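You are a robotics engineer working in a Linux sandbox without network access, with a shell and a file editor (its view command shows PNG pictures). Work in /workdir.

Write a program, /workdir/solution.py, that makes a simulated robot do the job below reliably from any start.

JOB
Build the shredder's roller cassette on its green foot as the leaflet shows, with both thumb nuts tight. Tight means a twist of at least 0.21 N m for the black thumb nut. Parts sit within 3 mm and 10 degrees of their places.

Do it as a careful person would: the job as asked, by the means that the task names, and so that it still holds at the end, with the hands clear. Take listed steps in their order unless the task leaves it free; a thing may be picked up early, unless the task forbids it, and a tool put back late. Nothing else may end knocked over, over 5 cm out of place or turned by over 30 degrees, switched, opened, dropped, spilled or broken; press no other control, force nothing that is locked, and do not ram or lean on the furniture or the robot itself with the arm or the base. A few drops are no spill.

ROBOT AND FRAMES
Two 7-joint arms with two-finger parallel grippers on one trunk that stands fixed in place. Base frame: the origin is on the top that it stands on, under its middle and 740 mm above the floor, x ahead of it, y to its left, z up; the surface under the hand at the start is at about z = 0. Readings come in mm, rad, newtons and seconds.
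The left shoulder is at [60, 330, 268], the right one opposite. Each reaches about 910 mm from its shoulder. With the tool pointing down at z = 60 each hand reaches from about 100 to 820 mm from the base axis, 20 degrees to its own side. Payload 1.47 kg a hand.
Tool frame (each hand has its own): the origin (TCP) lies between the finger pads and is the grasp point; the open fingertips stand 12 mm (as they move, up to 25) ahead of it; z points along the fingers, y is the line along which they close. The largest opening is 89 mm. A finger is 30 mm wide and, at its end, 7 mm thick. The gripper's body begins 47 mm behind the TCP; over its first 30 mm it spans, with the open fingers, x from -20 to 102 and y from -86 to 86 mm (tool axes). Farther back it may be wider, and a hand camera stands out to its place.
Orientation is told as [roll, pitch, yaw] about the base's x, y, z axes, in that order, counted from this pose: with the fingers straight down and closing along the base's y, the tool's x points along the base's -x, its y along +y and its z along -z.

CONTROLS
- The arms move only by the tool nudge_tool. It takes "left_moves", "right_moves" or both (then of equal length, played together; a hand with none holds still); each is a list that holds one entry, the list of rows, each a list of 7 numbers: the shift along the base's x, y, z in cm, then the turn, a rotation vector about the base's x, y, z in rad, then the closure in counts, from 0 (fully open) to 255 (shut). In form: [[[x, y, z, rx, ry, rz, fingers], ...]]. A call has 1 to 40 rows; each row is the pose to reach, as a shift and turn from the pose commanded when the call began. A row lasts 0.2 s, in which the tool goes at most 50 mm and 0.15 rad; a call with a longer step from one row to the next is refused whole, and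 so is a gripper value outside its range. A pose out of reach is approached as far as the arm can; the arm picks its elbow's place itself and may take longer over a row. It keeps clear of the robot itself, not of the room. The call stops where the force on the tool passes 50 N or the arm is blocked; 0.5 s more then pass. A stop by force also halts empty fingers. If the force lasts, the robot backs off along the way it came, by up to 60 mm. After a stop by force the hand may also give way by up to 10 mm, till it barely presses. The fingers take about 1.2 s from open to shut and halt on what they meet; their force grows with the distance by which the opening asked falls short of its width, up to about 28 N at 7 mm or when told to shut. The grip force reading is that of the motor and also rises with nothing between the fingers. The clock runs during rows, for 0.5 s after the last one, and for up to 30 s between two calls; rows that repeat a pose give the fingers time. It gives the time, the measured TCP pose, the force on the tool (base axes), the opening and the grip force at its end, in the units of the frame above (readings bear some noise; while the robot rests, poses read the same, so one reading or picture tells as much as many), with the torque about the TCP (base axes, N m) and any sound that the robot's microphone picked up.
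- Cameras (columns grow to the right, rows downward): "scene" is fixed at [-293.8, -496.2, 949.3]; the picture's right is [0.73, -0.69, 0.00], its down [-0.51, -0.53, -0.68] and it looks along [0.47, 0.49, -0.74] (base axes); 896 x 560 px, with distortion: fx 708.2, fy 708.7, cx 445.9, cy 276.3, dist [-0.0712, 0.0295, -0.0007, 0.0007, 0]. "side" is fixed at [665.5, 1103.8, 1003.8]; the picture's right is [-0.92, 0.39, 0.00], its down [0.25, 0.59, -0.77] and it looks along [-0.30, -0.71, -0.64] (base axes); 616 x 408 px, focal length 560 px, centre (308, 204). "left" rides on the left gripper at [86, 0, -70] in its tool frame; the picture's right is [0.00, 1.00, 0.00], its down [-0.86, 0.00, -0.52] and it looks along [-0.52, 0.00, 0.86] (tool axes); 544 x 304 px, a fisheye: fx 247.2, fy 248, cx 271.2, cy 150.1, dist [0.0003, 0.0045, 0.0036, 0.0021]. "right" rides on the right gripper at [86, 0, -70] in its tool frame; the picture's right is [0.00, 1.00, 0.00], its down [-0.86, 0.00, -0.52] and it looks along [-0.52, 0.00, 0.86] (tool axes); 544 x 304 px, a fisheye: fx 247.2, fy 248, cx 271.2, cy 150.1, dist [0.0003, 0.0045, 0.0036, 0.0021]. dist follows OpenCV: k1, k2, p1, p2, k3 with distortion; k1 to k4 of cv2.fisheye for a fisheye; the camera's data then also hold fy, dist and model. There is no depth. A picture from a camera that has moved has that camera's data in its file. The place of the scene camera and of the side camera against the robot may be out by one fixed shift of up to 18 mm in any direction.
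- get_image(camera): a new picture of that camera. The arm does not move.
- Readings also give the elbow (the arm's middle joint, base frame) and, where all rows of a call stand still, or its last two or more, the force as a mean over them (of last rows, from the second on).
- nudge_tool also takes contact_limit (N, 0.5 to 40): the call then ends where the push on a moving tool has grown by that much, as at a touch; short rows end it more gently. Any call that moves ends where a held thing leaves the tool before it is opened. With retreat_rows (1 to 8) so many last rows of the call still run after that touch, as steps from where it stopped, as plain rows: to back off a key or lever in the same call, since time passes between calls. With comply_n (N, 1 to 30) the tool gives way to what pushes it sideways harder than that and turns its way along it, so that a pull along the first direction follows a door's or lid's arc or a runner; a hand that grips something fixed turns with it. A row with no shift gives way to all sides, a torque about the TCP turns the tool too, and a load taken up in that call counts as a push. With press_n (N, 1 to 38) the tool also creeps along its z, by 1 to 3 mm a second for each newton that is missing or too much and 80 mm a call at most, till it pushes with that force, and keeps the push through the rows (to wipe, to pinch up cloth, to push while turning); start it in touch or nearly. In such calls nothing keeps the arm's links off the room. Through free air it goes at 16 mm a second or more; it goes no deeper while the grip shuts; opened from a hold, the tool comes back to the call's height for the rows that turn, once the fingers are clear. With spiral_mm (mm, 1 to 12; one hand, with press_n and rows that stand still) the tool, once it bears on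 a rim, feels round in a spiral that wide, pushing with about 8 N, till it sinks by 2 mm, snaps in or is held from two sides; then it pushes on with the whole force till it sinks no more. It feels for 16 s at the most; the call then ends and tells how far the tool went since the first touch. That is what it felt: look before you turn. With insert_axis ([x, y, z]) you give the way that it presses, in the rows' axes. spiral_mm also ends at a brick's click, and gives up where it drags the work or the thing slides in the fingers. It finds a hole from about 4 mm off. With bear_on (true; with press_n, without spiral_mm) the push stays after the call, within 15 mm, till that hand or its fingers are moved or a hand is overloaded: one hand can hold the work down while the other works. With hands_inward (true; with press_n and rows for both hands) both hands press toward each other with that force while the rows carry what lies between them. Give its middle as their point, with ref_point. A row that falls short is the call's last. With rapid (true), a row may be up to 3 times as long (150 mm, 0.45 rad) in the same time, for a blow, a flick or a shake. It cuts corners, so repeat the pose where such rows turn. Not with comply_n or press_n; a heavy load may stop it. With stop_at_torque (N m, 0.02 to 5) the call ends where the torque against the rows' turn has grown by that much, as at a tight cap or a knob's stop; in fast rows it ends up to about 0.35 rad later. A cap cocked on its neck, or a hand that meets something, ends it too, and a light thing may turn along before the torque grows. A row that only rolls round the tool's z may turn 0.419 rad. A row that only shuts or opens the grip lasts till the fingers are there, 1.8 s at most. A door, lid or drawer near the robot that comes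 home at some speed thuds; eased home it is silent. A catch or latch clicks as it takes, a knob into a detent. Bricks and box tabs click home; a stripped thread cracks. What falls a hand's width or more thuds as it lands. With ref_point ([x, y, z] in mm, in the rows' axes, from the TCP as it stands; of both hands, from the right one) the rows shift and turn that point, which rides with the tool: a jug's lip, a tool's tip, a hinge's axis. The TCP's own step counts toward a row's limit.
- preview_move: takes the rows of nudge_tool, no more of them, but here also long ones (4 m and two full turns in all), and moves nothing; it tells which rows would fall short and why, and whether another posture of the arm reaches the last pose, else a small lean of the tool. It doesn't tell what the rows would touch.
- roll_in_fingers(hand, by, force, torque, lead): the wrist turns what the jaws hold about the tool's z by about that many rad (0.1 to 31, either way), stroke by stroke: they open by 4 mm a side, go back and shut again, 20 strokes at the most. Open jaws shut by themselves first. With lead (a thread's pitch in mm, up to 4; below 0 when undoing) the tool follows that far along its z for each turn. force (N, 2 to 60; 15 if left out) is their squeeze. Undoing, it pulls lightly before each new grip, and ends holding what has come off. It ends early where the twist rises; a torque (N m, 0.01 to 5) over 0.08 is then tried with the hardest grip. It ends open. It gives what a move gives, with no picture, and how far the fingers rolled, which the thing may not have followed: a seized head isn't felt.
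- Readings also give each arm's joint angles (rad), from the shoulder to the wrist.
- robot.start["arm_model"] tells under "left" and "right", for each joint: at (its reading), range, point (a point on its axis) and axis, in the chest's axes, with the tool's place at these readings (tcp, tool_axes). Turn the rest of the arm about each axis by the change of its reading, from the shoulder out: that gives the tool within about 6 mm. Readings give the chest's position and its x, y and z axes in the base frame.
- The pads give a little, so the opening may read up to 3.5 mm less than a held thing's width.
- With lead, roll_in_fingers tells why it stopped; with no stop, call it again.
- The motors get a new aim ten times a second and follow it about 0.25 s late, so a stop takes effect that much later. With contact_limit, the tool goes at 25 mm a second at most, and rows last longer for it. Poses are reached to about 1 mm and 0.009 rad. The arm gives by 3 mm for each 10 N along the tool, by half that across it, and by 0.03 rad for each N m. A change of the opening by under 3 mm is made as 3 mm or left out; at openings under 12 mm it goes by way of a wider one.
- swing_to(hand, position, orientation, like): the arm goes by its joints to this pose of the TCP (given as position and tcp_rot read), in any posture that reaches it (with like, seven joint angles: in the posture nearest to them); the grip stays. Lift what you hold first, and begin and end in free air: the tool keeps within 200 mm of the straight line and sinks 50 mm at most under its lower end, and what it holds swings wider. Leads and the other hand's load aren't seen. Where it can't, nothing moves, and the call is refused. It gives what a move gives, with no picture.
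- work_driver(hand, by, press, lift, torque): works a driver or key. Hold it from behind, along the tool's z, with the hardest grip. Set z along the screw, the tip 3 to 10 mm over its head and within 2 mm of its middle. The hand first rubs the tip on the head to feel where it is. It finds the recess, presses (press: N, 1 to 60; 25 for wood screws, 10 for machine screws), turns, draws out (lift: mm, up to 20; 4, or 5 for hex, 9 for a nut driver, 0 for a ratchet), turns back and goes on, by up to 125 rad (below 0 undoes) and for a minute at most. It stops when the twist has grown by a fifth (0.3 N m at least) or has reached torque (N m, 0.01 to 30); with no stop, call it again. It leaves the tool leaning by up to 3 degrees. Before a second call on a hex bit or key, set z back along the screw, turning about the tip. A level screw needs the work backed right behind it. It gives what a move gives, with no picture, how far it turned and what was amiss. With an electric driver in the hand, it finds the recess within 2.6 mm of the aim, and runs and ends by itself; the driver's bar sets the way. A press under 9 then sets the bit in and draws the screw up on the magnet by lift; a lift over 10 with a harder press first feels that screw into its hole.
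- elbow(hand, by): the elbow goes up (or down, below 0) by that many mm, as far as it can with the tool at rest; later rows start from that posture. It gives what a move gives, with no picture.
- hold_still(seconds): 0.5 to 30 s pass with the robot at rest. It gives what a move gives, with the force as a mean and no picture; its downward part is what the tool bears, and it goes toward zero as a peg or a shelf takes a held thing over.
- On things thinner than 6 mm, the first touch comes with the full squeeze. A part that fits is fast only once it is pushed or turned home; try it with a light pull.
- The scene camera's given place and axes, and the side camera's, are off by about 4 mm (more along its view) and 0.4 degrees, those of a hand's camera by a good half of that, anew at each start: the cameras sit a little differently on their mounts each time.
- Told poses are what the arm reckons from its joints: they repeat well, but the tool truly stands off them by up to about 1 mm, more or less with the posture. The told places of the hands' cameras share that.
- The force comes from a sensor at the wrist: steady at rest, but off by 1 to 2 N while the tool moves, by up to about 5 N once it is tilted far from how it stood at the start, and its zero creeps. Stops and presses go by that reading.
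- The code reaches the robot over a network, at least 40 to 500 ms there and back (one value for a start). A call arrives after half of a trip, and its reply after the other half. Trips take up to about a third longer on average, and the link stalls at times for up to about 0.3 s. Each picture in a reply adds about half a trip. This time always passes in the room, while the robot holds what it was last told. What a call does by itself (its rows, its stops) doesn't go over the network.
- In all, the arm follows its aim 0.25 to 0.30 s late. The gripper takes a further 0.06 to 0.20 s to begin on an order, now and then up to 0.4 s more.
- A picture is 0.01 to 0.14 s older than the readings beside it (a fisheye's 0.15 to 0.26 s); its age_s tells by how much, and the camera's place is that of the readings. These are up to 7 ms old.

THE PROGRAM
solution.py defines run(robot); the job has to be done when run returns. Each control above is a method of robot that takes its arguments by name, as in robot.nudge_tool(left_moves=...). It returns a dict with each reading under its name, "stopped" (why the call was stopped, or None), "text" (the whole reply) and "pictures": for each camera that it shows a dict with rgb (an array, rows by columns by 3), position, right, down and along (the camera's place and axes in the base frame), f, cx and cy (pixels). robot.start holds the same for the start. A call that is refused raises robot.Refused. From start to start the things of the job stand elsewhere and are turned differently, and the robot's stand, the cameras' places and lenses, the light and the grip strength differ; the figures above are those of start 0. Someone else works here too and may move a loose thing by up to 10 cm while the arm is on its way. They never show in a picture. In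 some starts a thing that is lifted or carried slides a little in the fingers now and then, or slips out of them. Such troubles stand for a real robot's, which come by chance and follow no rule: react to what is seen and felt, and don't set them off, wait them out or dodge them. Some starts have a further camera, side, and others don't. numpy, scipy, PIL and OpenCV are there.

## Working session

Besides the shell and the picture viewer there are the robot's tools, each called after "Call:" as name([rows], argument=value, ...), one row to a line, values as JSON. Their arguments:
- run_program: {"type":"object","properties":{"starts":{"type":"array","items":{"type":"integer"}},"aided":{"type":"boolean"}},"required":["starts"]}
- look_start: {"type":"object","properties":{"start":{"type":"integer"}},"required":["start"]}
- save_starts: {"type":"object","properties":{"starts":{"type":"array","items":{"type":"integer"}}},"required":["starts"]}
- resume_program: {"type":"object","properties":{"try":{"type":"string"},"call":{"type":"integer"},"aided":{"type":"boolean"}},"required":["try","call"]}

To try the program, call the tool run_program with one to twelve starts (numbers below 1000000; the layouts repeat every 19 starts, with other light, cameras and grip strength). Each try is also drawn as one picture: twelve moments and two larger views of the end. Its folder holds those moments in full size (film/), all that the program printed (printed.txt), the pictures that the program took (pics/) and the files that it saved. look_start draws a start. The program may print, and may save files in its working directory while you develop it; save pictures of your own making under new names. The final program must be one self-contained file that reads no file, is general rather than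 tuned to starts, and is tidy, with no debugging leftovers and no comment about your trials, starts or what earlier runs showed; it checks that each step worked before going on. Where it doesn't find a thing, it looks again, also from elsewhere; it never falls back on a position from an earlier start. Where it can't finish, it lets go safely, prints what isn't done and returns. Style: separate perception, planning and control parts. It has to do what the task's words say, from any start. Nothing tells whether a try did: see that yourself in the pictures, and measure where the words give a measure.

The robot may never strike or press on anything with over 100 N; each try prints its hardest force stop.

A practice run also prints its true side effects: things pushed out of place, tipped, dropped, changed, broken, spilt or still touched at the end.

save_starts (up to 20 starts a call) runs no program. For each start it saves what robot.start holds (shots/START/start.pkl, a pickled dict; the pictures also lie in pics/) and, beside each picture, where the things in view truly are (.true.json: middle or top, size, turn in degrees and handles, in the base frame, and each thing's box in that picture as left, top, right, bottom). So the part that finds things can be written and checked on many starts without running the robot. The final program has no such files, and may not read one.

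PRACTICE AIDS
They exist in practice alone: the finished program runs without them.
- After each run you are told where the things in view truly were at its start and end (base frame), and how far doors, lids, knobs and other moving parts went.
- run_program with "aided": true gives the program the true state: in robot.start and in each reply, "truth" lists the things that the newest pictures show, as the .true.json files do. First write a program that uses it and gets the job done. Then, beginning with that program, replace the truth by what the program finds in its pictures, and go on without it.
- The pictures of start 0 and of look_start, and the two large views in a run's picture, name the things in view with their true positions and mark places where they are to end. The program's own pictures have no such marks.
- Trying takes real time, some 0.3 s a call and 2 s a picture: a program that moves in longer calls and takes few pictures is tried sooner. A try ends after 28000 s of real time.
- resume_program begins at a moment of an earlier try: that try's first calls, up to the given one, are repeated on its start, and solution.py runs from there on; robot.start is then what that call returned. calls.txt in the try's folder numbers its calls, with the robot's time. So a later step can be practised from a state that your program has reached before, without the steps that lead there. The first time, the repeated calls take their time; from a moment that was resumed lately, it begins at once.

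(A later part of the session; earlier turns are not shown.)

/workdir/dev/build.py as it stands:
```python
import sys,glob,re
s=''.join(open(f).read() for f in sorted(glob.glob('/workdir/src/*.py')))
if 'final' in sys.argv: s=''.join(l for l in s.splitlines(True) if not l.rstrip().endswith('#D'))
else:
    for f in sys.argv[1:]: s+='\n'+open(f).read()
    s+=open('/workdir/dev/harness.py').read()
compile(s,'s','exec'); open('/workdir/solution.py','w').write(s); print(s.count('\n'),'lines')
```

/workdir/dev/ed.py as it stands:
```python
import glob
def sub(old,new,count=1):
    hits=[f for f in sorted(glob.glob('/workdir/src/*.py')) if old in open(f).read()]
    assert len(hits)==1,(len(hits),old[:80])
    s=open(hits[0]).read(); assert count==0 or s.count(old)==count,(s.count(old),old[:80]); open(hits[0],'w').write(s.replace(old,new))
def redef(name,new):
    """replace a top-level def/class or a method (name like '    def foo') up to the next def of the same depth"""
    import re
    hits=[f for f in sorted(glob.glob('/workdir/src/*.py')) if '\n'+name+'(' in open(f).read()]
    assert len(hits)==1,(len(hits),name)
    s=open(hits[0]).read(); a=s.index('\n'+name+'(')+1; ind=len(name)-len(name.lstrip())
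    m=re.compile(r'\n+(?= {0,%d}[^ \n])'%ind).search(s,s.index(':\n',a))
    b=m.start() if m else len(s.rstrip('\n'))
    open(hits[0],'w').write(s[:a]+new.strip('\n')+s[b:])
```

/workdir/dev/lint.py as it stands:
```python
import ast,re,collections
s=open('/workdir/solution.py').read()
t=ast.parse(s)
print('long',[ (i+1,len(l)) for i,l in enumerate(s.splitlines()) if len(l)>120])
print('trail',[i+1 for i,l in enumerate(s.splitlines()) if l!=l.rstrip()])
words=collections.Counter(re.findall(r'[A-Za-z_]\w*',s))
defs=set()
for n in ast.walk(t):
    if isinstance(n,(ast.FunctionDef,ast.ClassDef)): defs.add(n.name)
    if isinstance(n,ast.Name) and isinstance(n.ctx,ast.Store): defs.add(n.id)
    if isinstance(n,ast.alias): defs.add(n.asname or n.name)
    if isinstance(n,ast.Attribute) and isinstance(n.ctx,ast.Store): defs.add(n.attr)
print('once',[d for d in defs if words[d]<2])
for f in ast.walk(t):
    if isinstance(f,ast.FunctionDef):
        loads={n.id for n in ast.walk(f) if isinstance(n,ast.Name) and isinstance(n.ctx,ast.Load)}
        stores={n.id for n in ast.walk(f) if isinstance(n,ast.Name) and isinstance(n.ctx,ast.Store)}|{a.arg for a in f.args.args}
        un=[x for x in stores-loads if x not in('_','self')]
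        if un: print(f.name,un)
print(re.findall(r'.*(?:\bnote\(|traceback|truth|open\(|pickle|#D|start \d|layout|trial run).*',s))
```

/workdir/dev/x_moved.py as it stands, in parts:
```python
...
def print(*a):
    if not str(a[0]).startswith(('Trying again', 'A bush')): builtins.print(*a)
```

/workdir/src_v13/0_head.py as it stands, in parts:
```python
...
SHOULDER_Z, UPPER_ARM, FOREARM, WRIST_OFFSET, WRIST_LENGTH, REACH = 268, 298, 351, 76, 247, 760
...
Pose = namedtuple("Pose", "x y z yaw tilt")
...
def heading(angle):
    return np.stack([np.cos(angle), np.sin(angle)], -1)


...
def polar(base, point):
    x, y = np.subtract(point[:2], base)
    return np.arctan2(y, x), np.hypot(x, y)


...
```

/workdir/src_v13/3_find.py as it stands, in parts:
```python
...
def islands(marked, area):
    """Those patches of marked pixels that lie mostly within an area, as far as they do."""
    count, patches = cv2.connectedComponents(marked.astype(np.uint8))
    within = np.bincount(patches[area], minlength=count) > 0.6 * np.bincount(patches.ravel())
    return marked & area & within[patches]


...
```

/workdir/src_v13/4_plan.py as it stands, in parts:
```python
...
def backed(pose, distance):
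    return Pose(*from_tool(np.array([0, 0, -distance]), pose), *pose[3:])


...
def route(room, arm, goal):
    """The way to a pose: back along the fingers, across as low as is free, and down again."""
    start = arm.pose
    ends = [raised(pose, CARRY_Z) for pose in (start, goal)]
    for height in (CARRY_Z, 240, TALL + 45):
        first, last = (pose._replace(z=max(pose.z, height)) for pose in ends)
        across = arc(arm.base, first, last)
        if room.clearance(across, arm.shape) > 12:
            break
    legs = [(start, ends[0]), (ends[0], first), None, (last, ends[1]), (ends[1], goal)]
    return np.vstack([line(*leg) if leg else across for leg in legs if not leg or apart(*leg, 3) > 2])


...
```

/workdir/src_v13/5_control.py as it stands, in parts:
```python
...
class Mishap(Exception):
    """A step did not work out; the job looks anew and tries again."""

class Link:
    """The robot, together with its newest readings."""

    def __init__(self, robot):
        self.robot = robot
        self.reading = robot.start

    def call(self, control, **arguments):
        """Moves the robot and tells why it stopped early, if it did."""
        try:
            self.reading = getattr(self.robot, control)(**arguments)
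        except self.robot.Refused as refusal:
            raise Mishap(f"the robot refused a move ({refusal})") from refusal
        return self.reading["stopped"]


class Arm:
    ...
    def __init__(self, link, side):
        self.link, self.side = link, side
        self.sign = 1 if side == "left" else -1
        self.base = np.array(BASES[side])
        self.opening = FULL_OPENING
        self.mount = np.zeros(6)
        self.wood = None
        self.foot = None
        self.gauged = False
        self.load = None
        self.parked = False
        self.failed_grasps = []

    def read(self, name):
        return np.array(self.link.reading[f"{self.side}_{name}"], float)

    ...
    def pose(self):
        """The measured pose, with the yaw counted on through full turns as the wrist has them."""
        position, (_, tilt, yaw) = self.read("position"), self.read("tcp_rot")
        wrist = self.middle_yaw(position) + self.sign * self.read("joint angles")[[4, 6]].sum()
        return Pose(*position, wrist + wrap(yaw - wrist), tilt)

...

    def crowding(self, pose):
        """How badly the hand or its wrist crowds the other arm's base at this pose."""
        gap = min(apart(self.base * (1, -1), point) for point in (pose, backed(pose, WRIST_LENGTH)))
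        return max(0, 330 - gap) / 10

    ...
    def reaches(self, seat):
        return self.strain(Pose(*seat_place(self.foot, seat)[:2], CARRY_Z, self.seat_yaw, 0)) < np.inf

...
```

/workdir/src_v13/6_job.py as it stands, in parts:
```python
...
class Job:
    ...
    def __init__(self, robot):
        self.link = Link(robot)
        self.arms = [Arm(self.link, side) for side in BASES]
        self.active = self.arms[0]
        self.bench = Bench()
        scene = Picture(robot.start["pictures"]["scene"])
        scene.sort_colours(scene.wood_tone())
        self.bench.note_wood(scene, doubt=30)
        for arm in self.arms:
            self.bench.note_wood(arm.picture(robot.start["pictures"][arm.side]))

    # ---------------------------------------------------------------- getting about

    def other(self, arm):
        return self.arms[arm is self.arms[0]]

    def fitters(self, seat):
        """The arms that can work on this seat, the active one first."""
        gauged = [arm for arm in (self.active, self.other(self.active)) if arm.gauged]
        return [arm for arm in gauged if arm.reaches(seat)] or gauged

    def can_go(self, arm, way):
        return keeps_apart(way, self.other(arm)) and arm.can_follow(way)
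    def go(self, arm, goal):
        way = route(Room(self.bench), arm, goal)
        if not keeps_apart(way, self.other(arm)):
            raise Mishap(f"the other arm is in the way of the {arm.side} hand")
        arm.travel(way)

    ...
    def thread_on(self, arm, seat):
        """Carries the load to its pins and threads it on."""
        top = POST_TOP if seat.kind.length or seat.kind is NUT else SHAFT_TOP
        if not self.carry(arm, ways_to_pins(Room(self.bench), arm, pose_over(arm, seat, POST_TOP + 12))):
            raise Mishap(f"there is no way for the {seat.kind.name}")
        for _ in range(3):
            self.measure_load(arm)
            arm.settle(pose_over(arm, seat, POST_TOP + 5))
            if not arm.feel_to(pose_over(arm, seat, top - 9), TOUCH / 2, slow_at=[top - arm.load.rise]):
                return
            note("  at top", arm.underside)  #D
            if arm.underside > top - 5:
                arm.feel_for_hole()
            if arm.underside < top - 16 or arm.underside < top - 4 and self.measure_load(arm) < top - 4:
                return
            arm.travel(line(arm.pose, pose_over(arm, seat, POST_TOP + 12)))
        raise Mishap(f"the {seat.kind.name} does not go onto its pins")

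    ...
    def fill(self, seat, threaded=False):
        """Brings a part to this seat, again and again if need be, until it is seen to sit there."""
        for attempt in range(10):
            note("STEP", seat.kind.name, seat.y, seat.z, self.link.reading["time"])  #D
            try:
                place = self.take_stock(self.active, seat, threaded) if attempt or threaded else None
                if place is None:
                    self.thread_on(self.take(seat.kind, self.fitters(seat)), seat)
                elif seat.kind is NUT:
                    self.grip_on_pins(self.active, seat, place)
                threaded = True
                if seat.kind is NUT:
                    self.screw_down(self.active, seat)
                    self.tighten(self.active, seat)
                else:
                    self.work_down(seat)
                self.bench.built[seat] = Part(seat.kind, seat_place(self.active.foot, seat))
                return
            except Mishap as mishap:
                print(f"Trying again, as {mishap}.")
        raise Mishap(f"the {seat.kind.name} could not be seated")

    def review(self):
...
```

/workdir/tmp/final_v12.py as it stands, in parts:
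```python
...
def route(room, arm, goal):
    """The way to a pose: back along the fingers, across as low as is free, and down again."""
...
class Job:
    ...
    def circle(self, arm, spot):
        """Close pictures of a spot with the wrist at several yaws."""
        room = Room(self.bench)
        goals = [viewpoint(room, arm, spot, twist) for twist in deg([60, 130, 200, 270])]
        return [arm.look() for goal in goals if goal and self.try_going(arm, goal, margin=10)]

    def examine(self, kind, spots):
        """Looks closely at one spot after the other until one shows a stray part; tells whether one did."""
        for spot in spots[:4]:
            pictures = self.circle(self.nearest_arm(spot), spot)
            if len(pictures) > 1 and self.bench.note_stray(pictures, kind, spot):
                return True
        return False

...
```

```bash
cd /workdir/dev && python3 - <<'E'
from ed import *
sub('''        first, last = (pose._replace(z=max(pose.z, height)) for pose in ends)
''','''        first, last = (arm.drawn_in(pose._replace(z=max(pose.z, height))) for pose in ends)
''')
sub('''    def crowding(self, pose):
''','''    def drawn_in(self, pose):
        """The same pose, as much nearer to the base as the arm needs it at that height."""
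        wrist = backed(pose, WRIST_LENGTH)
        bearing, radius = polar(self.base, wrist)
        span = WRIST_OFFSET + np.sqrt((UPPER_ARM + FOREARM - 18) ** 2 - (wrist.z - SHOULDER_Z) ** 2)
        return Pose(*pose[:2] - max(0, radius - span) * heading(bearing), *pose[2:])

    def crowding(self, pose):
''')
sub('''        self.failed_grasps = []

''','''        self.failed_grasps = []
        self.dead_ends = 0

''')
redef('    def fitters','''    def fitters(self, seat):
        """The arms that can work on this seat, the active one first. One that got stuck yields to the other."""
        gauged = [arm for arm in (self.active, self.other(self.active)) if arm.gauged]
        able = [arm for arm in gauged if arm.reaches(seat)] or gauged
        return [arm for arm in able if all(arm.dead_ends <= other.dead_ends for other in able)]
''')
sub('''class Link:
''','''class DeadEnd(Mishap):
    """The arm at work would most likely fare no better at a second try."""


class Link:
''')
sub('raise Mishap(f"the other arm is in the way','raise DeadEnd(f"the other arm is in the way')
sub('raise Mishap(f"there is no way for the','raise DeadEnd(f"there is no way for the')
sub('raise Mishap(f"the {seat.kind.name} does not go onto its pins")','raise DeadEnd(f"the {seat.kind.name} does not go onto its pins")')
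sub('''        for attempt in range(10):
''','''        for arm in self.arms:
            arm.dead_ends = 0
        for attempt in range(12):
''')
sub('''                print(f"Trying again, as {mishap}.")
''','''                print(f"Trying again, as {mishap}.")
                self.active.dead_ends += isinstance(mishap, DeadEnd)
''')
E
cd .. && grep -h "PRINT Trying\|TRUST\|margin" runs/072_*/log.txt | sed 's/[0-9.]\+//g' | cut -c1-110 | sort | uniq -c | sort -rn | head -20
python3 - <<'E'
import glob,re
for f in sorted(glob.glob('/workdir/runs/072_*/log.txt')):
    L=open(f).read().split('\n'); out=[]
    for i,l in enumerate(L):
        if l.startswith('MOVED'):
            t=float(l.split()[-1]); k=l.split()[1]
            nxt=[x for x in L[i+3:] if x.startswith('STEP')]
            out.append(f"{k}:{float(nxt[0].split()[-1])-t:.0f}" if nxt else k)
    print(f[-13:-8],out)
E
```

```text
     52 PRINT Trying again, as (practice)
      9 PRINT Trying again, as there is no way for the ring
      7 PRINT Trying again, as the left hand did not get where it was sent (stopped in row  (left hand): the held thin
      2 PRINT Trying again, as the right hand did not get where it was sent (stopped in row  (right hand): the held th
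      1 PRINT Trying again, as the fingers missed the ring
      1 PRINT Trying again, as the fingers missed the gear
      1   TRUST gear cover [ -                  ] 
t1036 ['gear:89', 'gear:113', 'ring:70', 'spacer:84', 'end:60', 'bush:85', 'thumb']
t1037 ['gear:112', 'gear:79', 'ring:63']
t1038 ['gear:97', 'gear:70', 'ring:96', 'spacer:89', 'end:89', 'bush:70', 'thumb']
t1039 ['gear:52', 'gear:174', 'ring:74', 'spacer:91', 'end:70', 'bush:67', 'thumb']
t1040 ['gear:51', 'gear:115', 'ring:86', 'spacer:84', 'end:47', 'bush:108', 'thumb']
t1042 ['gear:53', 'gear:151', 'ring:98', 'spacer:73', 'end:72', 'bush:44', 'thumb']
t1045 ['gear:92', 'gear:81', 'ring:78', 'spacer:80', 'end:71', 'bush:88', 'thumb']
t1046 ['gear:87', 'gear:68', 'ring:61', 'spacer:110', 'end:64', 'bush:86', 'thumb']
```

```bash
cd /workdir && python3 dev/build.py final && python3 dev/lint.py && cp -r src src_v14
python3 dev/build.py dev/x_moved.py
```

```text
1980 lines
long []
trail []
once []
[]
2080 lines
```

Call:
run_program(starts=[1037,1041,1043,1044,1047,1048,1049,1050,1051,1052,1053,1054], aided=true)

```text
start 1037: the program ran to its end; ended at 1343 s after 785 calls; force stops 0; side effects: none; picture: runs/073_start1037/film.png
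truly, at the start (base frame, mm): cream gear middle [271.0, -39.0, 6.0], turned 114.0 degrees; cream gear middle [135.0, -163.0, 6.0], turned 34.0 degrees; black gear cover middle [175.0, -514.0, 4.0], turned 28.0 degrees; ribbed steel ring middle [139.0, -5.0, 6.0], turned 100.0 degrees; blue spacer middle [487.0, -200.0, 6.0], turned -95.0 degrees; ribbed steel ring middle [457.0, -347.0, 6.0], turned -172.0 degrees; blue spacer middle [180.0, -266.0, 6.0], turned 87.0 degrees; ribbed steel ring middle [235.0, 66.0, 6.0], turned 78.0 degrees; blue spacer middle [337.0, -616.0, 6.0], turned -77.0 degrees; ribbed steel ring middle [367.0, 69.0, 6.0], turned -13.0 degrees; blue spacer middle [280.0, -677.0, 6.0], turned 103.0 degrees; ribbed steel ring middle [612.0, 40.0, 6.0], turned -172.0 degrees; blue spacer middle [167.0, -347.0, 6.0], turned 34.0 degrees; green end plate middle [459.0, -592.0, 5.0], turned -108.0 degrees; bronze bush middle [334.0, -505.0, 9.0], turned -150.0 degrees; bronze bush middle [442.0, -38.0, 9.0], turned 74.0 degrees
truly, at the end (base frame, mm): cream gear middle [330.0, -228.0, 24.0], turned 149.0 degrees; cream gear middle [330.0, -272.0, 24.0], turned 40.0 degrees; black gear cover middle [330.0, -249.0, 35.0], turned 90.0 degrees; ribbed steel ring middle [330.0, -272.0, 78.0], turned -140.0 degrees; blue spacer middle [330.0, -272.0, 67.0], turned -80.0 degrees; ribbed steel ring middle [330.0, -272.0, 56.0], turned -139.0 degrees; blue spacer middle [330.0, -228.0, 78.0], turned 111.0 degrees; ribbed steel ring middle [330.0, -228.0, 67.0], turned 91.0 degrees; ribbed steel ring middle [330.0, -228.0, 45.0], turned -30.0 degrees; ribbed steel ring middle [330.0, -228.0, 89.0], turned 92.0 degrees; blue spacer middle [330.0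, -272.0, 89.0], turned 49.0 degrees; green end plate middle [330.0, -250.0, 101.0], turned -90.0 degrees; bronze bush middle [330.0, -272.0, 106.0], turned 45.0 degrees; bronze bush middle [330.0, -228.0, 106.0], turned 75.0 degrees; black thumb nut middle [330.0, -325.0, 123.0], turned -73.0 degrees; black thumb nut middle [330.0, -175.0, 123.0], turned -65.0 degrees
The cassette is built and both thumb nuts are tight.
sim 1343 s, real 949 s, cpu 72 s, 785 calls, 146 pics

start 1041: the program ran to its end; ended at 1528 s after 732 calls; force stops 0; side effects: none; picture: runs/073_start1041/film.png
truly, at the start (base frame, mm): cream gear middle [278.0, -31.0, 6.0], turned 127.0 degrees; cream gear middle [222.0, 248.0, 6.0], turned 2.0 degrees; black gear cover middle [280.0, -162.0, 4.0], turned 13.0 degrees; ribbed steel ring middle [335.0, 538.0, 6.0], turned -18.0 degrees; blue spacer middle [492.0, -250.0, 6.0], turned -61.0 degrees; ribbed steel ring middle [197.0, 401.0, 6.0], turned 41.0 degrees; blue spacer middle [484.0, 70.0, 6.0], turned -6.0 degrees; ribbed steel ring middle [352.0, 395.0, 6.0], turned 113.0 degrees; blue spacer middle [216.0, 158.0, 6.0], turned -75.0 degrees; ribbed steel ring middle [470.0, 607.0, 6.0], turned -28.0 degrees; blue spacer middle [435.0, -71.0, 6.0], turned 84.0 degrees; ribbed steel ring middle [483.0, 413.0, 6.0], turned -108.0 degrees; blue spacer middle [496.0, -143.0, 6.0], turned -73.0 degrees; green end plate middle [400.0, 57.0, 5.0], turned 89.0 degrees; bronze bush middle [407.0, 304.0, 9.0], turned 96.0 degrees; bronze bush middle [417.0, 222.0, 9.0], turned 139.0 degrees
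truly, at the end (base frame, mm): cream gear middle [330.0, 172.0, 24.0], turned 151.0 degrees; cream gear middle [330.0, 128.0, 24.0], turned 40.0 degrees; black gear cover middle [330.0, 150.0, 35.0], turned 90.0 degrees; ribbed steel ring middle [330.0, 128.0, 78.0], turned -80.0 degrees; ribbed steel ring middle [330.0, 172.0, 89.0], turned 31.0 degrees; blue spacer middle [330.0, 128.0, 67.0], turned 5.0 degrees; ribbed steel ring middle [330.0, 172.0, 45.0], turned 89.0 degrees; blue spacer middle [330.0, 172.0, 56.0], turned -75.0 degrees; ribbed steel ring middle [330.0, 172.0, 67.0], turned -90.0 degrees; blue spacer middle [329.0, 128.0, 45.0], turned 66.0 degrees; ribbed steel ring middle [330.0, 128.0, 56.0], turned -140.0 degrees; green end plate middle [330.0, 150.0, 101.0], turned 90.0 degrees; bronze bush middle [330.0, 172.0, 106.0], turned 95.0 degrees; bronze bush middle [330.0, 128.0, 106.0], turned -161.0 degrees; black thumb nut middle [330.0, 225.0, 123.0], turned -17.0 degrees; black thumb nut middle [330.0, 75.0, 123.0], turned -45.0 degrees
The cassette is built and both thumb nuts are tight.
sim 1528 s, real 1007 s, cpu 68 s, 732 calls, 140 pics

start 1043: the program ran to its end; ended at 1883 s after 858 calls; force stops 0; side effects: none; picture: runs/073_start1043/film.png
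truly, at the start (base frame, mm): cream gear middle [445.0, 67.0, 6.0], turned -82.0 degrees; cream gear middle [379.0, 490.0, 6.0], turned 95.0 degrees; black gear cover middle [133.0, -93.0, 4.0], turned -119.0 degrees; ribbed steel ring middle [191.0, 224.0, 6.0], turned -161.0 degrees; blue spacer middle [404.0, 0.0, 6.0], turned 164.0 degrees; ribbed steel ring middle [186.0, 465.0, 6.0], turned 26.0 degrees; blue spacer middle [239.0, 85.0, 6.0], turned -148.0 degrees; ribbed steel ring middle [456.0, 386.0, 6.0], turned 163.0 degrees; blue spacer middle [385.0, -321.0, 6.0], turned -170.0 degrees; ribbed steel ring middle [279.0, 439.0, 6.0], turned 47.0 degrees; blue spacer middle [263.0, -141.0, 6.0], turned 74.0 degrees; ribbed steel ring middle [246.0, 342.0, 6.0], turned -73.0 degrees; blue spacer middle [374.0, -241.0, 6.0], turned -131.0 degrees; green end plate middle [504.0, -219.0, 5.0], turned -119.0 degrees; bronze bush middle [362.0, 312.0, 9.0], turned -61.0 degrees; bronze bush middle [443.0, 453.0, 9.0], turned -135.0 degrees
truly, at the end (base frame, mm): cream gear middle [330.0, 128.0, 24.0], turned -80.0 degrees; cream gear middle [330.0, 172.0, 24.0], turned 30.0 degrees; black gear cover middle [330.0, 150.0, 35.0], turned -90.0 degrees; ribbed steel ring middle [330.0, 172.0, 89.0], turned -150.0 degrees; blue spacer middle [330.0, 128.0, 45.0], turned 165.0 degrees; ribbed steel ring middle [330.0, 172.0, 67.0], turned -29.0 degrees; blue spacer middle [330.0, 172.0, 56.0], turned -138.0 degrees; ribbed steel ring middle [330.0, 172.0, 45.0], turned 150.0 degrees; blue spacer middle [330.0, 128.0, 89.0], turned 28.0 degrees; ribbed steel ring middle [330.0, 128.0, 56.0], turned -21.0 degrees; blue spacer middle [330.0, 128.0, 67.0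], turned 75.0 degrees; ribbed steel ring middle [330.0, 128.0, 78.0], turned -81.0 degrees; blue spacer middle [330.0, 172.0, 78.0], turned -132.0 degrees; green end plate middle [330.0, 150.0, 101.0], turned -90.0 degrees; bronze bush middle [330.0, 128.0, 106.0], turned 120.0 degrees; bronze bush middle [330.0, 172.0, 106.0], turned -135.0 degrees
The cassette is built and both thumb nuts are tight.
sim 1883 s, real 1205 s, cpu 83 s, 858 calls, 170 pics

start 1044: the program ran to its end; ended at 1457 s after 873 calls; force stops 0; side effects: none; picture: runs/073_start1044/film.png
truly, at the start (base frame, mm): cream gear middle [435.0, 305.0, 6.0], turned 82.0 degrees; cream gear middle [201.0, 81.0, 6.0], turned 2.0 degrees; black gear cover middle [283.0, -321.0, 4.0], turned -95.0 degrees; ribbed steel ring middle [170.0, 392.0, 6.0], turned 114.0 degrees; blue spacer middle [518.0, 25.0, 6.0], turned -73.0 degrees; ribbed steel ring middle [348.0, 267.0, 6.0], turned 150.0 degrees; blue spacer middle [270.0, -186.0, 6.0], turned 139.0 degrees; ribbed steel ring middle [417.0, 68.0, 6.0], turned -91.0 degrees; blue spacer middle [247.0, -122.0, 6.0], turned 154.0 degrees; ribbed steel ring middle [552.0, 405.0, 6.0], turned -66.0 degrees; blue spacer middle [175.0, -159.0, 6.0], turned 5.0 degrees; ribbed steel ring middle [252.0, 233.0, 6.0], turned -114.0 degrees; blue spacer middle [409.0, -376.0, 6.0], turned -74.0 degrees; green end plate middle [437.0, -204.0, 5.0], turned 106.0 degrees; bronze bush middle [320.0, 426.0, 9.0], turned 170.0 degrees; bronze bush middle [517.0, -57.0, 9.0], turned -18.0 degrees
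truly, at the end (base frame, mm): cream gear middle [330.0, 28.0, 24.0], turned -80.0 degrees; cream gear middle [330.0, 72.0, 24.0], turned 30.0 degrees; black gear cover middle [330.0, 50.0, 35.0], turned -90.0 degrees; ribbed steel ring middle [330.0, 72.0, 89.0], turned 90.0 degrees; blue spacer middle [330.0, 28.0, 89.0], turned -13.0 degrees; ribbed steel ring middle [330.0, 72.0, 67.0], turned 151.0 degrees; blue spacer middle [330.0, 28.0, 45.0], turned 135.0 degrees; ribbed steel ring middle [330.0, 28.0, 56.0], turned -21.0 degrees; blue spacer middle [329.0, 72.0, 56.0], turned 154.0 degrees; ribbed steel ring middle [330.0, 72.0, 45.0], turned -93.0 degrees; blue spacer middle [330.0, 72.0, 78.0], turned 106.0 degrees; ribbed steel ring middle [330.0, 28.0, 78.0], turned -139.0 degrees; blue spacer middle [330.0, 28.0, 67.0], turned -37.0 degrees; green end plate middle [330.0, 50.0, 101.0], turned 90.0 degrees; bronze bush middle [330.0, 72.0, 106.0], turned 140.0 degrees; bronze bush middle [330.0, 28.0, 106.0], turned -38.0 degrees
The cassette is built and both thumb nuts are tight.
sim 1457 s, real 1024 s, cpu 80 s, 873 calls, 171 pics

start 1047: the program ran to its end; ended at 1714 s after 955 calls; force stops 0; side effects: none; picture: runs/073_start1047/film.png
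truly, at the start (base frame, mm): cream gear middle [215.0, 314.0, 6.0], turned 169.0 degrees; cream gear middle [193.0, 532.0, 6.0], turned -143.0 degrees; black gear cover middle [120.0, -93.0, 4.0], turned -91.0 degrees; ribbed steel ring middle [104.0, 484.0, 6.0], turned 30.0 degrees; blue spacer middle [228.0, -161.0, 6.0], turned -35.0 degrees; ribbed steel ring middle [348.0, 302.0, 6.0], turned 157.0 degrees; blue spacer middle [399.0, 63.0, 6.0], turned 70.0 degrees; ribbed steel ring middle [401.0, 499.0, 6.0], turned -55.0 degrees; blue spacer middle [233.0, -352.0, 6.0], turned 144.0 degrees; ribbed steel ring middle [394.0, 411.0, 6.0], turned 90.0 degrees; blue spacer middle [275.0, -107.0, 6.0], turned 168.0 degrees; ribbed steel ring middle [197.0, 161.0, 6.0], turned 44.0 degrees; blue spacer middle [510.0, -163.0, 6.0], turned -90.0 degrees; green end plate middle [377.0, -162.0, 5.0], turned -87.0 degrees; bronze bush middle [248.0, -19.0, 9.0], turned 105.0 degrees; bronze bush middle [203.0, -13.0, 9.0], turned 71.0 degrees
truly, at the end (base frame, mm): cream gear middle [280.0, 78.0, 24.0], turned 160.0 degrees; black gear cover middle [280.0, 100.0, 35.0], turned -90.0 degrees; ribbed steel ring middle [280.0, 122.0, 89.0], turned -90.0 degrees; blue spacer middle [280.0, 122.0, 56.0], turned -15.0 degrees; ribbed steel ring middle [280.0, 122.0, 67.0], turned 152.0 degrees; blue spacer middle [280.0, 78.0, 45.0], turned 71.0 degrees; ribbed steel ring middle [280.0, 78.0, 56.0], turned -80.0 degrees; ribbed steel ring middle [280.0, 122.0, 45.0], turned 92.0 degrees; blue spacer middle [280.0, 79.0, 67.0], turned 180.0 degrees; ribbed steel ring middle [280.0, 78.0, 78.0], turned 98.0 degrees; blue spacer middle [280.0, 121.0, 78.0], turned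 91.0 degrees; green end plate middle [280.0, 100.0, 101.0], turned -90.0 degrees; bronze bush middle [280.0, 78.0, 106.0], turned 112.0 degrees; bronze bush middle [280.0, 122.0, 106.0], turned 106.0 degrees; black thumb nut middle [280.0, 175.0, 123.0], turned 154.0 degrees; black thumb nut middle [280.0, 25.0, 123.0], turned 7.0 degrees
The cassette is built and both thumb nuts are tight.
sim 1714 s, real 1177 s, cpu 95 s, 955 calls, 182 pics

start 1048: the program ran to its end; ended at 1522 s after 746 calls; force stops 0; side effects: none; picture: runs/073_start1048/film.png
truly, at the start (base frame, mm): cream gear middle [241.0, 199.0, 6.0], turned -145.0 degrees; cream gear middle [296.0, 406.0, 6.0], turned 98.0 degrees; black gear cover middle [359.0, -282.0, 4.0], turned -101.0 degrees; ribbed steel ring middle [287.0, 486.0, 6.0], turned -93.0 degrees; blue spacer middle [102.0, -208.0, 6.0], turned 48.0 degrees; ribbed steel ring middle [418.0, 227.0, 6.0], turned 43.0 degrees; blue spacer middle [162.0, -107.0, 6.0], turned 89.0 degrees; ribbed steel ring middle [99.0, 193.0, 6.0], turned -136.0 degrees; blue spacer middle [391.0, -133.0, 6.0], turned 28.0 degrees; ribbed steel ring middle [449.0, 395.0, 6.0], turned -78.0 degrees; blue spacer middle [163.0, 42.0, 6.0], turned -80.0 degrees; ribbed steel ring middle [607.0, 295.0, 6.0], turned -102.0 degrees; blue spacer middle [425.0, -18.0, 6.0], turned -156.0 degrees; green end plate middle [511.0, -323.0, 5.0], turned -96.0 degrees; bronze bush middle [192.0, 303.0, 9.0], turned 106.0 degrees; bronze bush middle [478.0, 19.0, 9.0], turned -37.0 degrees
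truly, at the end (base frame, mm): cream gear middle [330.0, 28.0, 24.0], turned 40.0 degrees; cream gear middle [330.0, 72.0, 24.0], turned 90.0 degrees; black gear cover middle [330.0, 50.0, 35.0], turned -90.0 degrees; ribbed steel ring middle [330.0, 72.0, 67.0], turned -149.0 degrees; blue spacer middle [330.0, 28.0, 89.0], turned 39.0 degrees; ribbed steel ring middle [330.0, 72.0, 45.0], turned 29.0 degrees; blue spacer middle [330.0, 28.0, 45.0], turned 90.0 degrees; ribbed steel ring middle [330.0, 72.0, 89.0], turned -89.0 degrees; blue spacer middle [330.0, 72.0, 78.0], turned 25.0 degrees; ribbed steel ring middle [330.0, 28.0, 56.0], turned -79.0 degrees; blue spacer middle [330.0, 72.0, 56.0], turned -64.0 degrees; ribbed steel ring middle [330.0, 28.0, 78.0], turned 102.0 degrees; blue spacer middle [330.0, 28.0, 67.0], turned -156.0 degrees; green end plate middle [330.0, 50.0, 101.0], turned -90.0 degrees; bronze bush middle [330.0, 28.0, 106.0], turned 98.0 degrees; bronze bush middle [330.0, 72.0, 106.0], turned -38.0 degrees
The cassette is built and both thumb nuts are tight.
sim 1521 s, real 1017 s, cpu 68 s, 746 calls, 148 pics

start 1049: the program ran to its end; ended at 1709 s after 855 calls; force stops 0; side effects: none; picture: runs/073_start1049/film.png
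truly, at the start (base frame, mm): cream gear middle [239.0, 254.0, 6.0], turned 128.0 degrees; cream gear middle [146.0, 211.0, 6.0], turned -18.0 degrees; black gear cover middle [193.0, -205.0, 4.0], turned -40.0 degrees; ribbed steel ring middle [167.0, 348.0, 6.0], turned -150.0 degrees; blue spacer middle [213.0, -400.0, 6.0], turned 78.0 degrees; ribbed steel ring middle [363.0, 214.0, 6.0], turned 33.0 degrees; blue spacer middle [477.0, 78.0, 6.0], turned 20.0 degrees; ribbed steel ring middle [224.0, 442.0, 6.0], turned -21.0 degrees; blue spacer middle [461.0, -121.0, 6.0], turned 178.0 degrees; ribbed steel ring middle [490.0, 375.0, 6.0], turned -95.0 degrees; blue spacer middle [213.0, -55.0, 6.0], turned 1.0 degrees; ribbed steel ring middle [481.0, 235.0, 6.0], turned -19.0 degrees; blue spacer middle [450.0, -255.0, 6.0], turned 43.0 degrees; green end plate middle [613.0, -162.0, 5.0], turned 127.0 degrees; bronze bush middle [423.0, 46.0, 9.0], turned -90.0 degrees; bronze bush middle [237.0, 69.0, 9.0], turned 101.0 degrees
truly, at the end (base frame, mm): cream gear middle [330.0, 72.0, 24.0], turned 149.0 degrees; cream gear middle [330.0, 28.0, 24.0], turned -20.0 degrees; black gear cover middle [330.0, 50.0, 35.0], turned -90.0 degrees; ribbed steel ring middle [330.0, 72.0, 89.0], turned -150.0 degrees; blue spacer middle [330.0, 28.0, 89.0], turned 105.0 degrees; ribbed steel ring middle [330.0, 72.0, 45.0], turned -86.0 degrees; blue spacer middle [330.0, 72.0, 78.0], turned 109.0 degrees; ribbed steel ring middle [330.0, 28.0, 78.0], turned -81.0 degrees; blue spacer middle [330.0, 72.0, 56.0], turned 180.0 degrees; ribbed steel ring middle [330.0, 28.0, 56.0], turned 158.0 degrees; ribbed steel ring middle [330.0, 72.0, 67.0], turned 29.0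 degrees; green end plate middle [330.0, 50.0, 101.0], turned -90.0 degrees; bronze bush middle [330.0, 72.0, 106.0], turned 0.0 degrees; bronze bush middle [330.0, 28.0, 106.0], turned 162.0 degrees; black thumb nut middle [330.0, -25.0, 123.0], turned 8.0 degrees; black thumb nut middle [330.0, 125.0, 123.0], turned 18.0 degrees
The cassette is built and both thumb nuts are tight.
sim 1708 s, real 1113 s, cpu 74 s, 855 calls, 157 pics

start 1050: the program ran to its end; ended at 1631 s after 902 calls; force stops 0; side effects: none; picture: runs/073_start1050/film.png
truly, at the start (base frame, mm): cream gear middle [434.0, 398.0, 6.0], turned 133.0 degrees; cream gear middle [244.0, 457.0, 6.0], turned -157.0 degrees; black gear cover middle [171.0, -42.0, 4.0], turned 6.0 degrees; ribbed steel ring middle [556.0, 412.0, 6.0], turned 172.0 degrees; blue spacer middle [479.0, -68.0, 6.0], turned 16.0 degrees; ribbed steel ring middle [392.0, -110.0, 6.0], turned -102.0 degrees; blue spacer middle [116.0, -256.0, 6.0], turned 13.0 degrees; ribbed steel ring middle [253.0, 326.0, 6.0], turned 60.0 degrees; blue spacer middle [507.0, 6.0, 6.0], turned -171.0 degrees; ribbed steel ring middle [153.0, 152.0, 6.0], turned 119.0 degrees; blue spacer middle [434.0, -221.0, 6.0], turned 122.0 degrees; ribbed steel ring middle [366.0, 235.0, 6.0], turned 134.0 degrees; blue spacer middle [378.0, -357.0, 6.0], turned -155.0 degrees; green end plate middle [551.0, -286.0, 5.0], turned 107.0 degrees; bronze bush middle [224.0, 35.0, 9.0], turned -76.0 degrees; bronze bush middle [411.0, 77.0, 9.0], turned 169.0 degrees
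truly, at the end (base frame, mm): cream gear middle [330.0, 72.0, 24.0], turned 90.0 degrees; cream gear middle [330.0, 28.0, 24.0], turned 40.0 degrees; black gear cover middle [330.0, 50.0, 35.0], turned 90.0 degrees; ribbed steel ring middle [330.0, 72.0, 67.0], turned 93.0 degrees; blue spacer middle [330.0, 72.0, 56.0], turned 12.0 degrees; ribbed steel ring middle [330.0, 72.0, 45.0], turned -89.0 degrees; blue spacer middle [330.0, 28.0, 89.0], turned -17.0 degrees; ribbed steel ring middle [330.0, 28.0, 78.0], turned 38.0 degrees; blue spacer middle [330.0, 72.0, 78.0], turned -155.0 degrees; ribbed steel ring middle [330.0, 72.0, 89.0], turned 150.0 degrees; blue spacer middle [329.0, 28.0, 67.0], turned -155.0 degrees; ribbed steel ring middle [330.0, 28.0, 56.0], turned 100.0 degrees; green end plate middle [330.0, 50.0, 101.0], turned 90.0 degrees; bronze bush middle [330.0, 72.0, 106.0], turned -106.0 degrees; bronze bush middle [330.0, 28.0, 106.0], turned 79.0 degrees; black thumb nut middle [330.0, 125.0, 123.0], turned 82.0 degrees
The cassette is built and both thumb nuts are tight.
sim 1631 s, real 1099 s, cpu 81 s, 902 calls, 177 pics

start 1051: the program ran to its end; ended at 1213 s after 697 calls; force stops 0; side effects: none; picture: runs/073_start1051/film.png
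truly, at the start (base frame, mm): cream gear middle [475.0, 154.0, 6.0], turned -90.0 degrees; cream gear middle [275.0, 199.0, 6.0], turned 132.0 degrees; black gear cover middle [235.0, -235.0, 4.0], turned 51.0 degrees; ribbed steel ring middle [186.0, 308.0, 6.0], turned -166.0 degrees; blue spacer middle [565.0, -234.0, 6.0], turned -116.0 degrees; ribbed steel ring middle [158.0, 27.0, 6.0], turned -97.0 degrees; blue spacer middle [435.0, -14.0, 6.0], turned 9.0 degrees; ribbed steel ring middle [370.0, 220.0, 6.0], turned -85.0 degrees; blue spacer middle [506.0, -60.0, 6.0], turned 18.0 degrees; ribbed steel ring middle [568.0, 410.0, 6.0], turned 112.0 degrees; blue spacer middle [239.0, -18.0, 6.0], turned -4.0 degrees; ribbed steel ring middle [389.0, 373.0, 6.0], turned 66.0 degrees; blue spacer middle [562.0, -302.0, 6.0], turned 146.0 degrees; green end plate middle [429.0, -158.0, 5.0], turned -98.0 degrees; bronze bush middle [302.0, 372.0, 9.0], turned 130.0 degrees; bronze bush middle [179.0, 432.0, 9.0], turned 111.0 degrees
truly, at the end (base frame, mm): cream gear middle [330.0, 28.0, 24.0], turned 100.0 degrees; cream gear middle [330.0, 72.0, 24.0], turned 150.0 degrees; black gear cover middle [330.0, 50.0, 35.0], turned 90.0 degrees; ribbed steel ring middle [330.0, 72.0, 89.0], turned -149.0 degrees; ribbed steel ring middle [330.0, 72.0, 45.0], turned -30.0 degrees; blue spacer middle [330.0, 29.0, 45.0], turned 9.0 degrees; ribbed steel ring middle [330.0, 28.0, 78.0], turned -79.0 degrees; blue spacer middle [330.0, 72.0, 78.0], turned 63.0 degrees; ribbed steel ring middle [330.0, 72.0, 67.0], turned 31.0 degrees; blue spacer middle [330.0, 72.0, 56.0], turned -3.0 degrees; ribbed steel ring middle [330.0, 28.0, 56.0], turned 42.0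 degrees; green end plate middle [330.0, 50.0, 101.0], turned -90.0 degrees; bronze bush middle [330.0, 28.0, 106.0], turned -48.0 degrees; bronze bush middle [330.0, 72.0, 106.0], turned 58.0 degrees; black thumb nut middle [330.0, 125.0, 123.0], turned 85.0 degrees; black thumb nut middle [330.0, -25.0, 123.0], turned 80.0 degrees
The cassette is built and both thumb nuts are tight.
sim 1212 s, real 866 s, cpu 66 s, 697 calls, 136 pics

start 1052: the program ran to its end; ended at 1451 s after 892 calls; force stops 1, the hardest at 50 N; side effects: none; picture: runs/073_start1052/film.png
truly, at the start (base frame, mm): cream gear middle [447.0, 406.0, 6.0], turned 132.0 degrees; cream gear middle [652.0, 267.0, 6.0], turned 133.0 degrees; black gear cover middle [11.0, 174.0, 4.0], turned 141.0 degrees; ribbed steel ring middle [488.0, 582.0, 6.0], turned 61.0 degrees; blue spacer middle [56.0, -101.0, 6.0], turned -13.0 degrees; ribbed steel ring middle [312.0, 534.0, 6.0], turned -35.0 degrees; blue spacer middle [218.0, 295.0, 6.0], turned 121.0 degrees; ribbed steel ring middle [610.0, 395.0, 6.0], turned 94.0 degrees; blue spacer middle [158.0, 166.0, 6.0], turned -92.0 degrees; ribbed steel ring middle [642.0, 553.0, 6.0], turned -98.0 degrees; blue spacer middle [200.0, 119.0, 6.0], turned -63.0 degrees; ribbed steel ring middle [283.0, 351.0, 6.0], turned 160.0 degrees; blue spacer middle [131.0, -2.0, 6.0], turned 134.0 degrees; green end plate middle [240.0, -176.0, 5.0], turned -44.0 degrees; bronze bush middle [559.0, 442.0, 9.0], turned 121.0 degrees; bronze bush middle [371.0, 387.0, 9.0], turned 166.0 degrees
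truly, at the end (base frame, mm): cream gear middle [355.0, 242.0, 24.0], turned 165.0 degrees; cream gear middle [324.0, 211.0, 24.0], turned 54.0 degrees; black gear cover middle [339.0, 226.0, 35.0], turned 45.0 degrees; ribbed steel ring middle [355.0, 242.0, 45.0], turned 49.0 degrees; blue spacer middle [324.0, 211.0, 89.0], turned 63.0 degrees; ribbed steel ring middle [324.0, 211.0, 56.0], turned -4.0 degrees; blue spacer middle [355.0, 241.0, 78.0], turned 150.0 degrees; ribbed steel ring middle [355.0, 242.0, 67.0], turned 165.0 degrees; blue spacer middle [356.0, 241.0, 56.0], turned -63.0 degrees; ribbed steel ring middle [355.0, 242.0, 89.0], turned 45.0 degrees; blue spacer middle [324.0, 211.0, 45.0], turned 0.0 degrees; ribbed steel ring middle [324.0, 211.0, 78.0], turned 176.0 degrees; blue spacer middle [324.0, 210.0, 67.0], turned 163.0 degrees; green end plate middle [339.0, 226.0, 101.0], turned -135.0 degrees; bronze bush middle [324.0, 211.0, 106.0], turned -75.0 degrees; bronze bush middle [355.0, 242.0, 106.0], turned 150.0 degrees
The cassette is built and both thumb nuts are tight.
sim 1451 s, real 1048 s, cpu 79 s, 892 calls, 160 pics

start 1053: the program ran to its end; ended at 1221 s after 746 calls; force stops 0; side effects: none; picture: runs/073_start1053/film.png
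truly, at the start (base frame, mm): cream gear middle [463.0, 191.0, 6.0], turned -17.0 degrees; cream gear middle [258.0, 331.0, 6.0], turned -110.0 degrees; black gear cover middle [313.0, -122.0, 4.0], turned -95.0 degrees; ribbed steel ring middle [127.0, 435.0, 6.0], turned -91.0 degrees; blue spacer middle [179.0, 0.0, 6.0], turned -78.0 degrees; ribbed steel ring middle [210.0, 113.0, 6.0], turned 114.0 degrees; blue spacer middle [449.0, 12.0, 6.0], turned 81.0 degrees; ribbed steel ring middle [358.0, 297.0, 6.0], turned -107.0 degrees; blue spacer middle [125.0, 21.0, 6.0], turned 21.0 degrees; ribbed steel ring middle [313.0, 438.0, 6.0], turned -107.0 degrees; blue spacer middle [523.0, -32.0, 6.0], turned 80.0 degrees; ribbed steel ring middle [467.0, 351.0, 6.0], turned 17.0 degrees; blue spacer middle [333.0, -256.0, 6.0], turned 46.0 degrees; green end plate middle [562.0, -165.0, 5.0], turned 90.0 degrees; bronze bush middle [252.0, 205.0, 9.0], turned -148.0 degrees; bronze bush middle [516.0, 477.0, 9.0], turned 89.0 degrees
truly, at the end (base frame, mm): cream gear middle [330.0, 122.0, 24.0], turned -29.0 degrees; cream gear middle [330.0, 78.0, 24.0], turned -140.0 degrees; black gear cover middle [330.0, 100.0, 35.0], turned -90.0 degrees; ribbed steel ring middle [330.0, 122.0, 89.0], turned -148.0 degrees; blue spacer middle [330.0, 122.0, 56.0], turned -137.0 degrees; ribbed steel ring middle [330.0, 122.0, 67.0], turned 87.0 degrees; blue spacer middle [330.0, 78.0, 45.0], turned 81.0 degrees; ribbed steel ring middle [330.0, 78.0, 56.0], turned -140.0 degrees; blue spacer middle [330.0, 79.0, 89.0], turned -36.0 degrees; ribbed steel ring middle [330.0, 122.0, 45.0], turned -152.0 degrees; blue spacer middle [330.0, 122.0, 78.0], turned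 142.0 degrees; ribbed steel ring middle [330.0, 78.0, 78.0], turned -141.0 degrees; green end plate middle [330.0, 100.0, 101.0], turned 90.0 degrees; bronze bush middle [330.0, 78.0, 106.0], turned -176.0 degrees; bronze bush middle [330.0, 122.0, 106.0], turned 89.0 degrees; black thumb nut middle [330.0, 175.0, 123.0], turned 38.0 degrees
The cassette is built and both thumb nuts are tight.
sim 1221 s, real 877 s, cpu 71 s, 746 calls, 147 pics

start 1054: the program ran to its end; ended at 1455 s after 780 calls; force stops 0; side effects: none; picture: runs/073_start1054/film.png
truly, at the start (base frame, mm): cream gear middle [424.0, 57.0, 6.0], turned 40.0 degrees; cream gear middle [408.0, 169.0, 6.0], turned -82.0 degrees; black gear cover middle [247.0, -298.0, 4.0], turned -46.0 degrees; ribbed steel ring middle [187.0, 122.0, 6.0], turned 114.0 degrees; blue spacer middle [424.0, -42.0, 6.0], turned -99.0 degrees; ribbed steel ring middle [406.0, 434.0, 6.0], turned 98.0 degrees; blue spacer middle [447.0, -373.0, 6.0], turned 28.0 degrees; ribbed steel ring middle [488.0, 145.0, 6.0], turned -109.0 degrees; blue spacer middle [185.0, -161.0, 6.0], turned -123.0 degrees; ribbed steel ring middle [199.0, 293.0, 6.0], turned 37.0 degrees; blue spacer middle [488.0, -43.0, 6.0], turned -7.0 degrees; ribbed steel ring middle [501.0, 311.0, 6.0], turned 29.0 degrees; blue spacer middle [390.0, -350.0, 6.0], turned 134.0 degrees; green end plate middle [565.0, -227.0, 5.0], turned -55.0 degrees; bronze bush middle [345.0, 269.0, 9.0], turned -175.0 degrees; bronze bush middle [227.0, 218.0, 9.0], turned -38.0 degrees
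truly, at the end (base frame, mm): cream gear middle [330.0, 28.0, 24.0], turned 100.0 degrees; cream gear middle [330.0, 72.0, 24.0], turned -150.0 degrees; black gear cover middle [330.0, 50.0, 35.0], turned 90.0 degrees; ribbed steel ring middle [330.0, 72.0, 45.0], turned 153.0 degrees; blue spacer middle [331.0, 28.0, 45.0], turned -102.0 degrees; ribbed steel ring middle [330.0, 28.0, 56.0], turned 99.0 degrees; blue spacer middle [331.0, 72.0, 56.0], turned 114.0 degrees; ribbed steel ring middle [330.0, 28.0, 78.0], turned -80.0 degrees; blue spacer middle [330.0, 28.0, 89.0], turned -136.0 degrees; ribbed steel ring middle [330.0, 72.0, 89.0], turned 30.0 degrees; blue spacer middle [330.0, 72.0, 78.0], turned 83.0 degrees; ribbed steel ring middle [330.0, 72.0, 67.0], turned -90.0 degrees; blue spacer middle [330.0, 28.0, 67.0], turned 151.0 degrees; green end plate middle [330.0, 50.0, 101.0], turned -90.0 degrees; bronze bush middle [330.0, 72.0, 106.0], turned 139.0 degrees; bronze bush middle [330.0, 28.0, 106.0], turned -33.0 degrees
The cassette is built and both thumb nuts are tight.
sim 1454 s, real 991 s, cpu 71 s, 780 calls, 148 pics
```

```bash
cd /workdir && L=runs/073_start1052/log.txt; grep -n "stop " $L | grep -v "as much as was asked" | cut -c1-300; n=$(grep -n "stop " $L | grep -v "as much as was asked\|left the tool" | head -1 | cut -d: -f1); sed -n "$((n-14)),$((n+10))p" $L | cut -c1-230; grep -h "PRINT Trying" runs/073_*/log.txt | sed 's/[0-9.]\+//g' | cut -c1-140 | sort | uniq -c | sort -rn
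```

```text
103:    stop 185 stopped in row 3 (left hand): the held thing left the tool; the commanded pose is now the measured one
132:    stop 239 stopped in row 2 (left hand): the force on the tool passed its limit at 50 N (the readings are from after the stop); the commanded pose is now the measured one
144:    stop 252 stopped in row 5 (left hand): the held thing left the tool; the commanded pose is now the measured one
432:    stop 661 stopped in row 15 (left hand): the held thing left the tool; the commanded pose is now the measured one
521:    stop 776 stopped in row 2 (left hand): it sank and bears again, or is held from two sides; the commanded pose is now the measured one
536:    stop 797 stopped in row 2 (left hand): it sank and bears again, or is held from two sides; the commanded pose is now the measured one
  closer [ 43.66 127.7    0.     0.85   0.     0.  ] [113.62  65.79  27.99  -0.72   0.66] 63 20.71
  grip 54.0 24.7 [-0.02 -0.09  1.11  0.01 -0.  ]
  relay left left
    stop 220 stopped in row 10 (left hand): the force on the tool changed by as much as was asked; the commanded pose now lies on the row's line, as far along as the tool got
  rise [645.6  330.7   29.7    2.15   0.66] [645.6  330.7  165.     2.15   0.66]
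  elbow left 194.56 55.51 -1.78 [-0.41 -2.39]
    pic 46 left call 228
    truth black gear cover [695.0, 252.0, 4.0] -58.00 0 tcp [697.  252.1  85.8]
  closer [695.04 251.59   0.     0.56   0.     0.  ] [695.04 251.59  23.4    2.13   0.  ] 70 4.55
  grip 54.0 23.2 [ 0.26 -0.79  0.1  -0.    0.01]
    pic 47 left call 235
    truth black gear cover [339.0, 227.0, 138.0] 45.00 1 tcp [339.  227.9 156.4]
  in hand [0.68 0.47 0.5  0.39 0.39] [ 0.63 -0.22  0.76 -0.01 -0.4 ]
    stop 238 stopped in row 10 (left hand): the force on the tool changed by as much as was asked; the commanded pose now lies on the row's line, as far along as the tool got
    stop 239 stopped in row 2 (left hand): the force on the tool passed its limit at 50 N (the readings are from after the stop); the commanded pose is now the measured one
  spiral 47.26 [-0.1  0.2 -1.4]
  lowered 47.26 [-0.8   0.1  -7.   -0.    0.02]
    pic 48 left call 242
    truth black gear cover [339.0, 226.0, 35.0] 45.00 0 tcp [339.1 226.7 174.9]
  on pins 1 0.72 1.00 [-0.05  0.02  0.09] 0.06
STEP ring 22 39 417.90
  elbow left 149.54 87.80 -2.39 [ 0.62 -2.64]
    pic 49 left call 247
    truth ribbed steel ring [488.0, 582.0, 6.0] 61.00 0 tcp [488.3 580.1  85.1]
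  closer [487.17 581.14   0.     0.01   0.     0.  ] [487.17 581.14  23.22   3.94   0.  ] 71 1.25
     83 PRINT Trying again, as (practice)
     11 PRINT Trying again, as the left hand did not get where it was sent (stopped in row  (left hand): the held thing left the tool; the commanded
      4 PRINT Trying again, as the right hand did not get where it was sent (stopped in row  (right hand): the held thing left the tool; the command
      4 PRINT Trying again, as the fingers missed the gear
      2 PRINT Trying again, as the spacer is no longer where it was
      2 PRINT Trying again, as the fingers missed the spacer
      1 PRINT Trying again, as the fingers missed the ring
      1 PRINT Trying again, as the bush is no longer where it was
```

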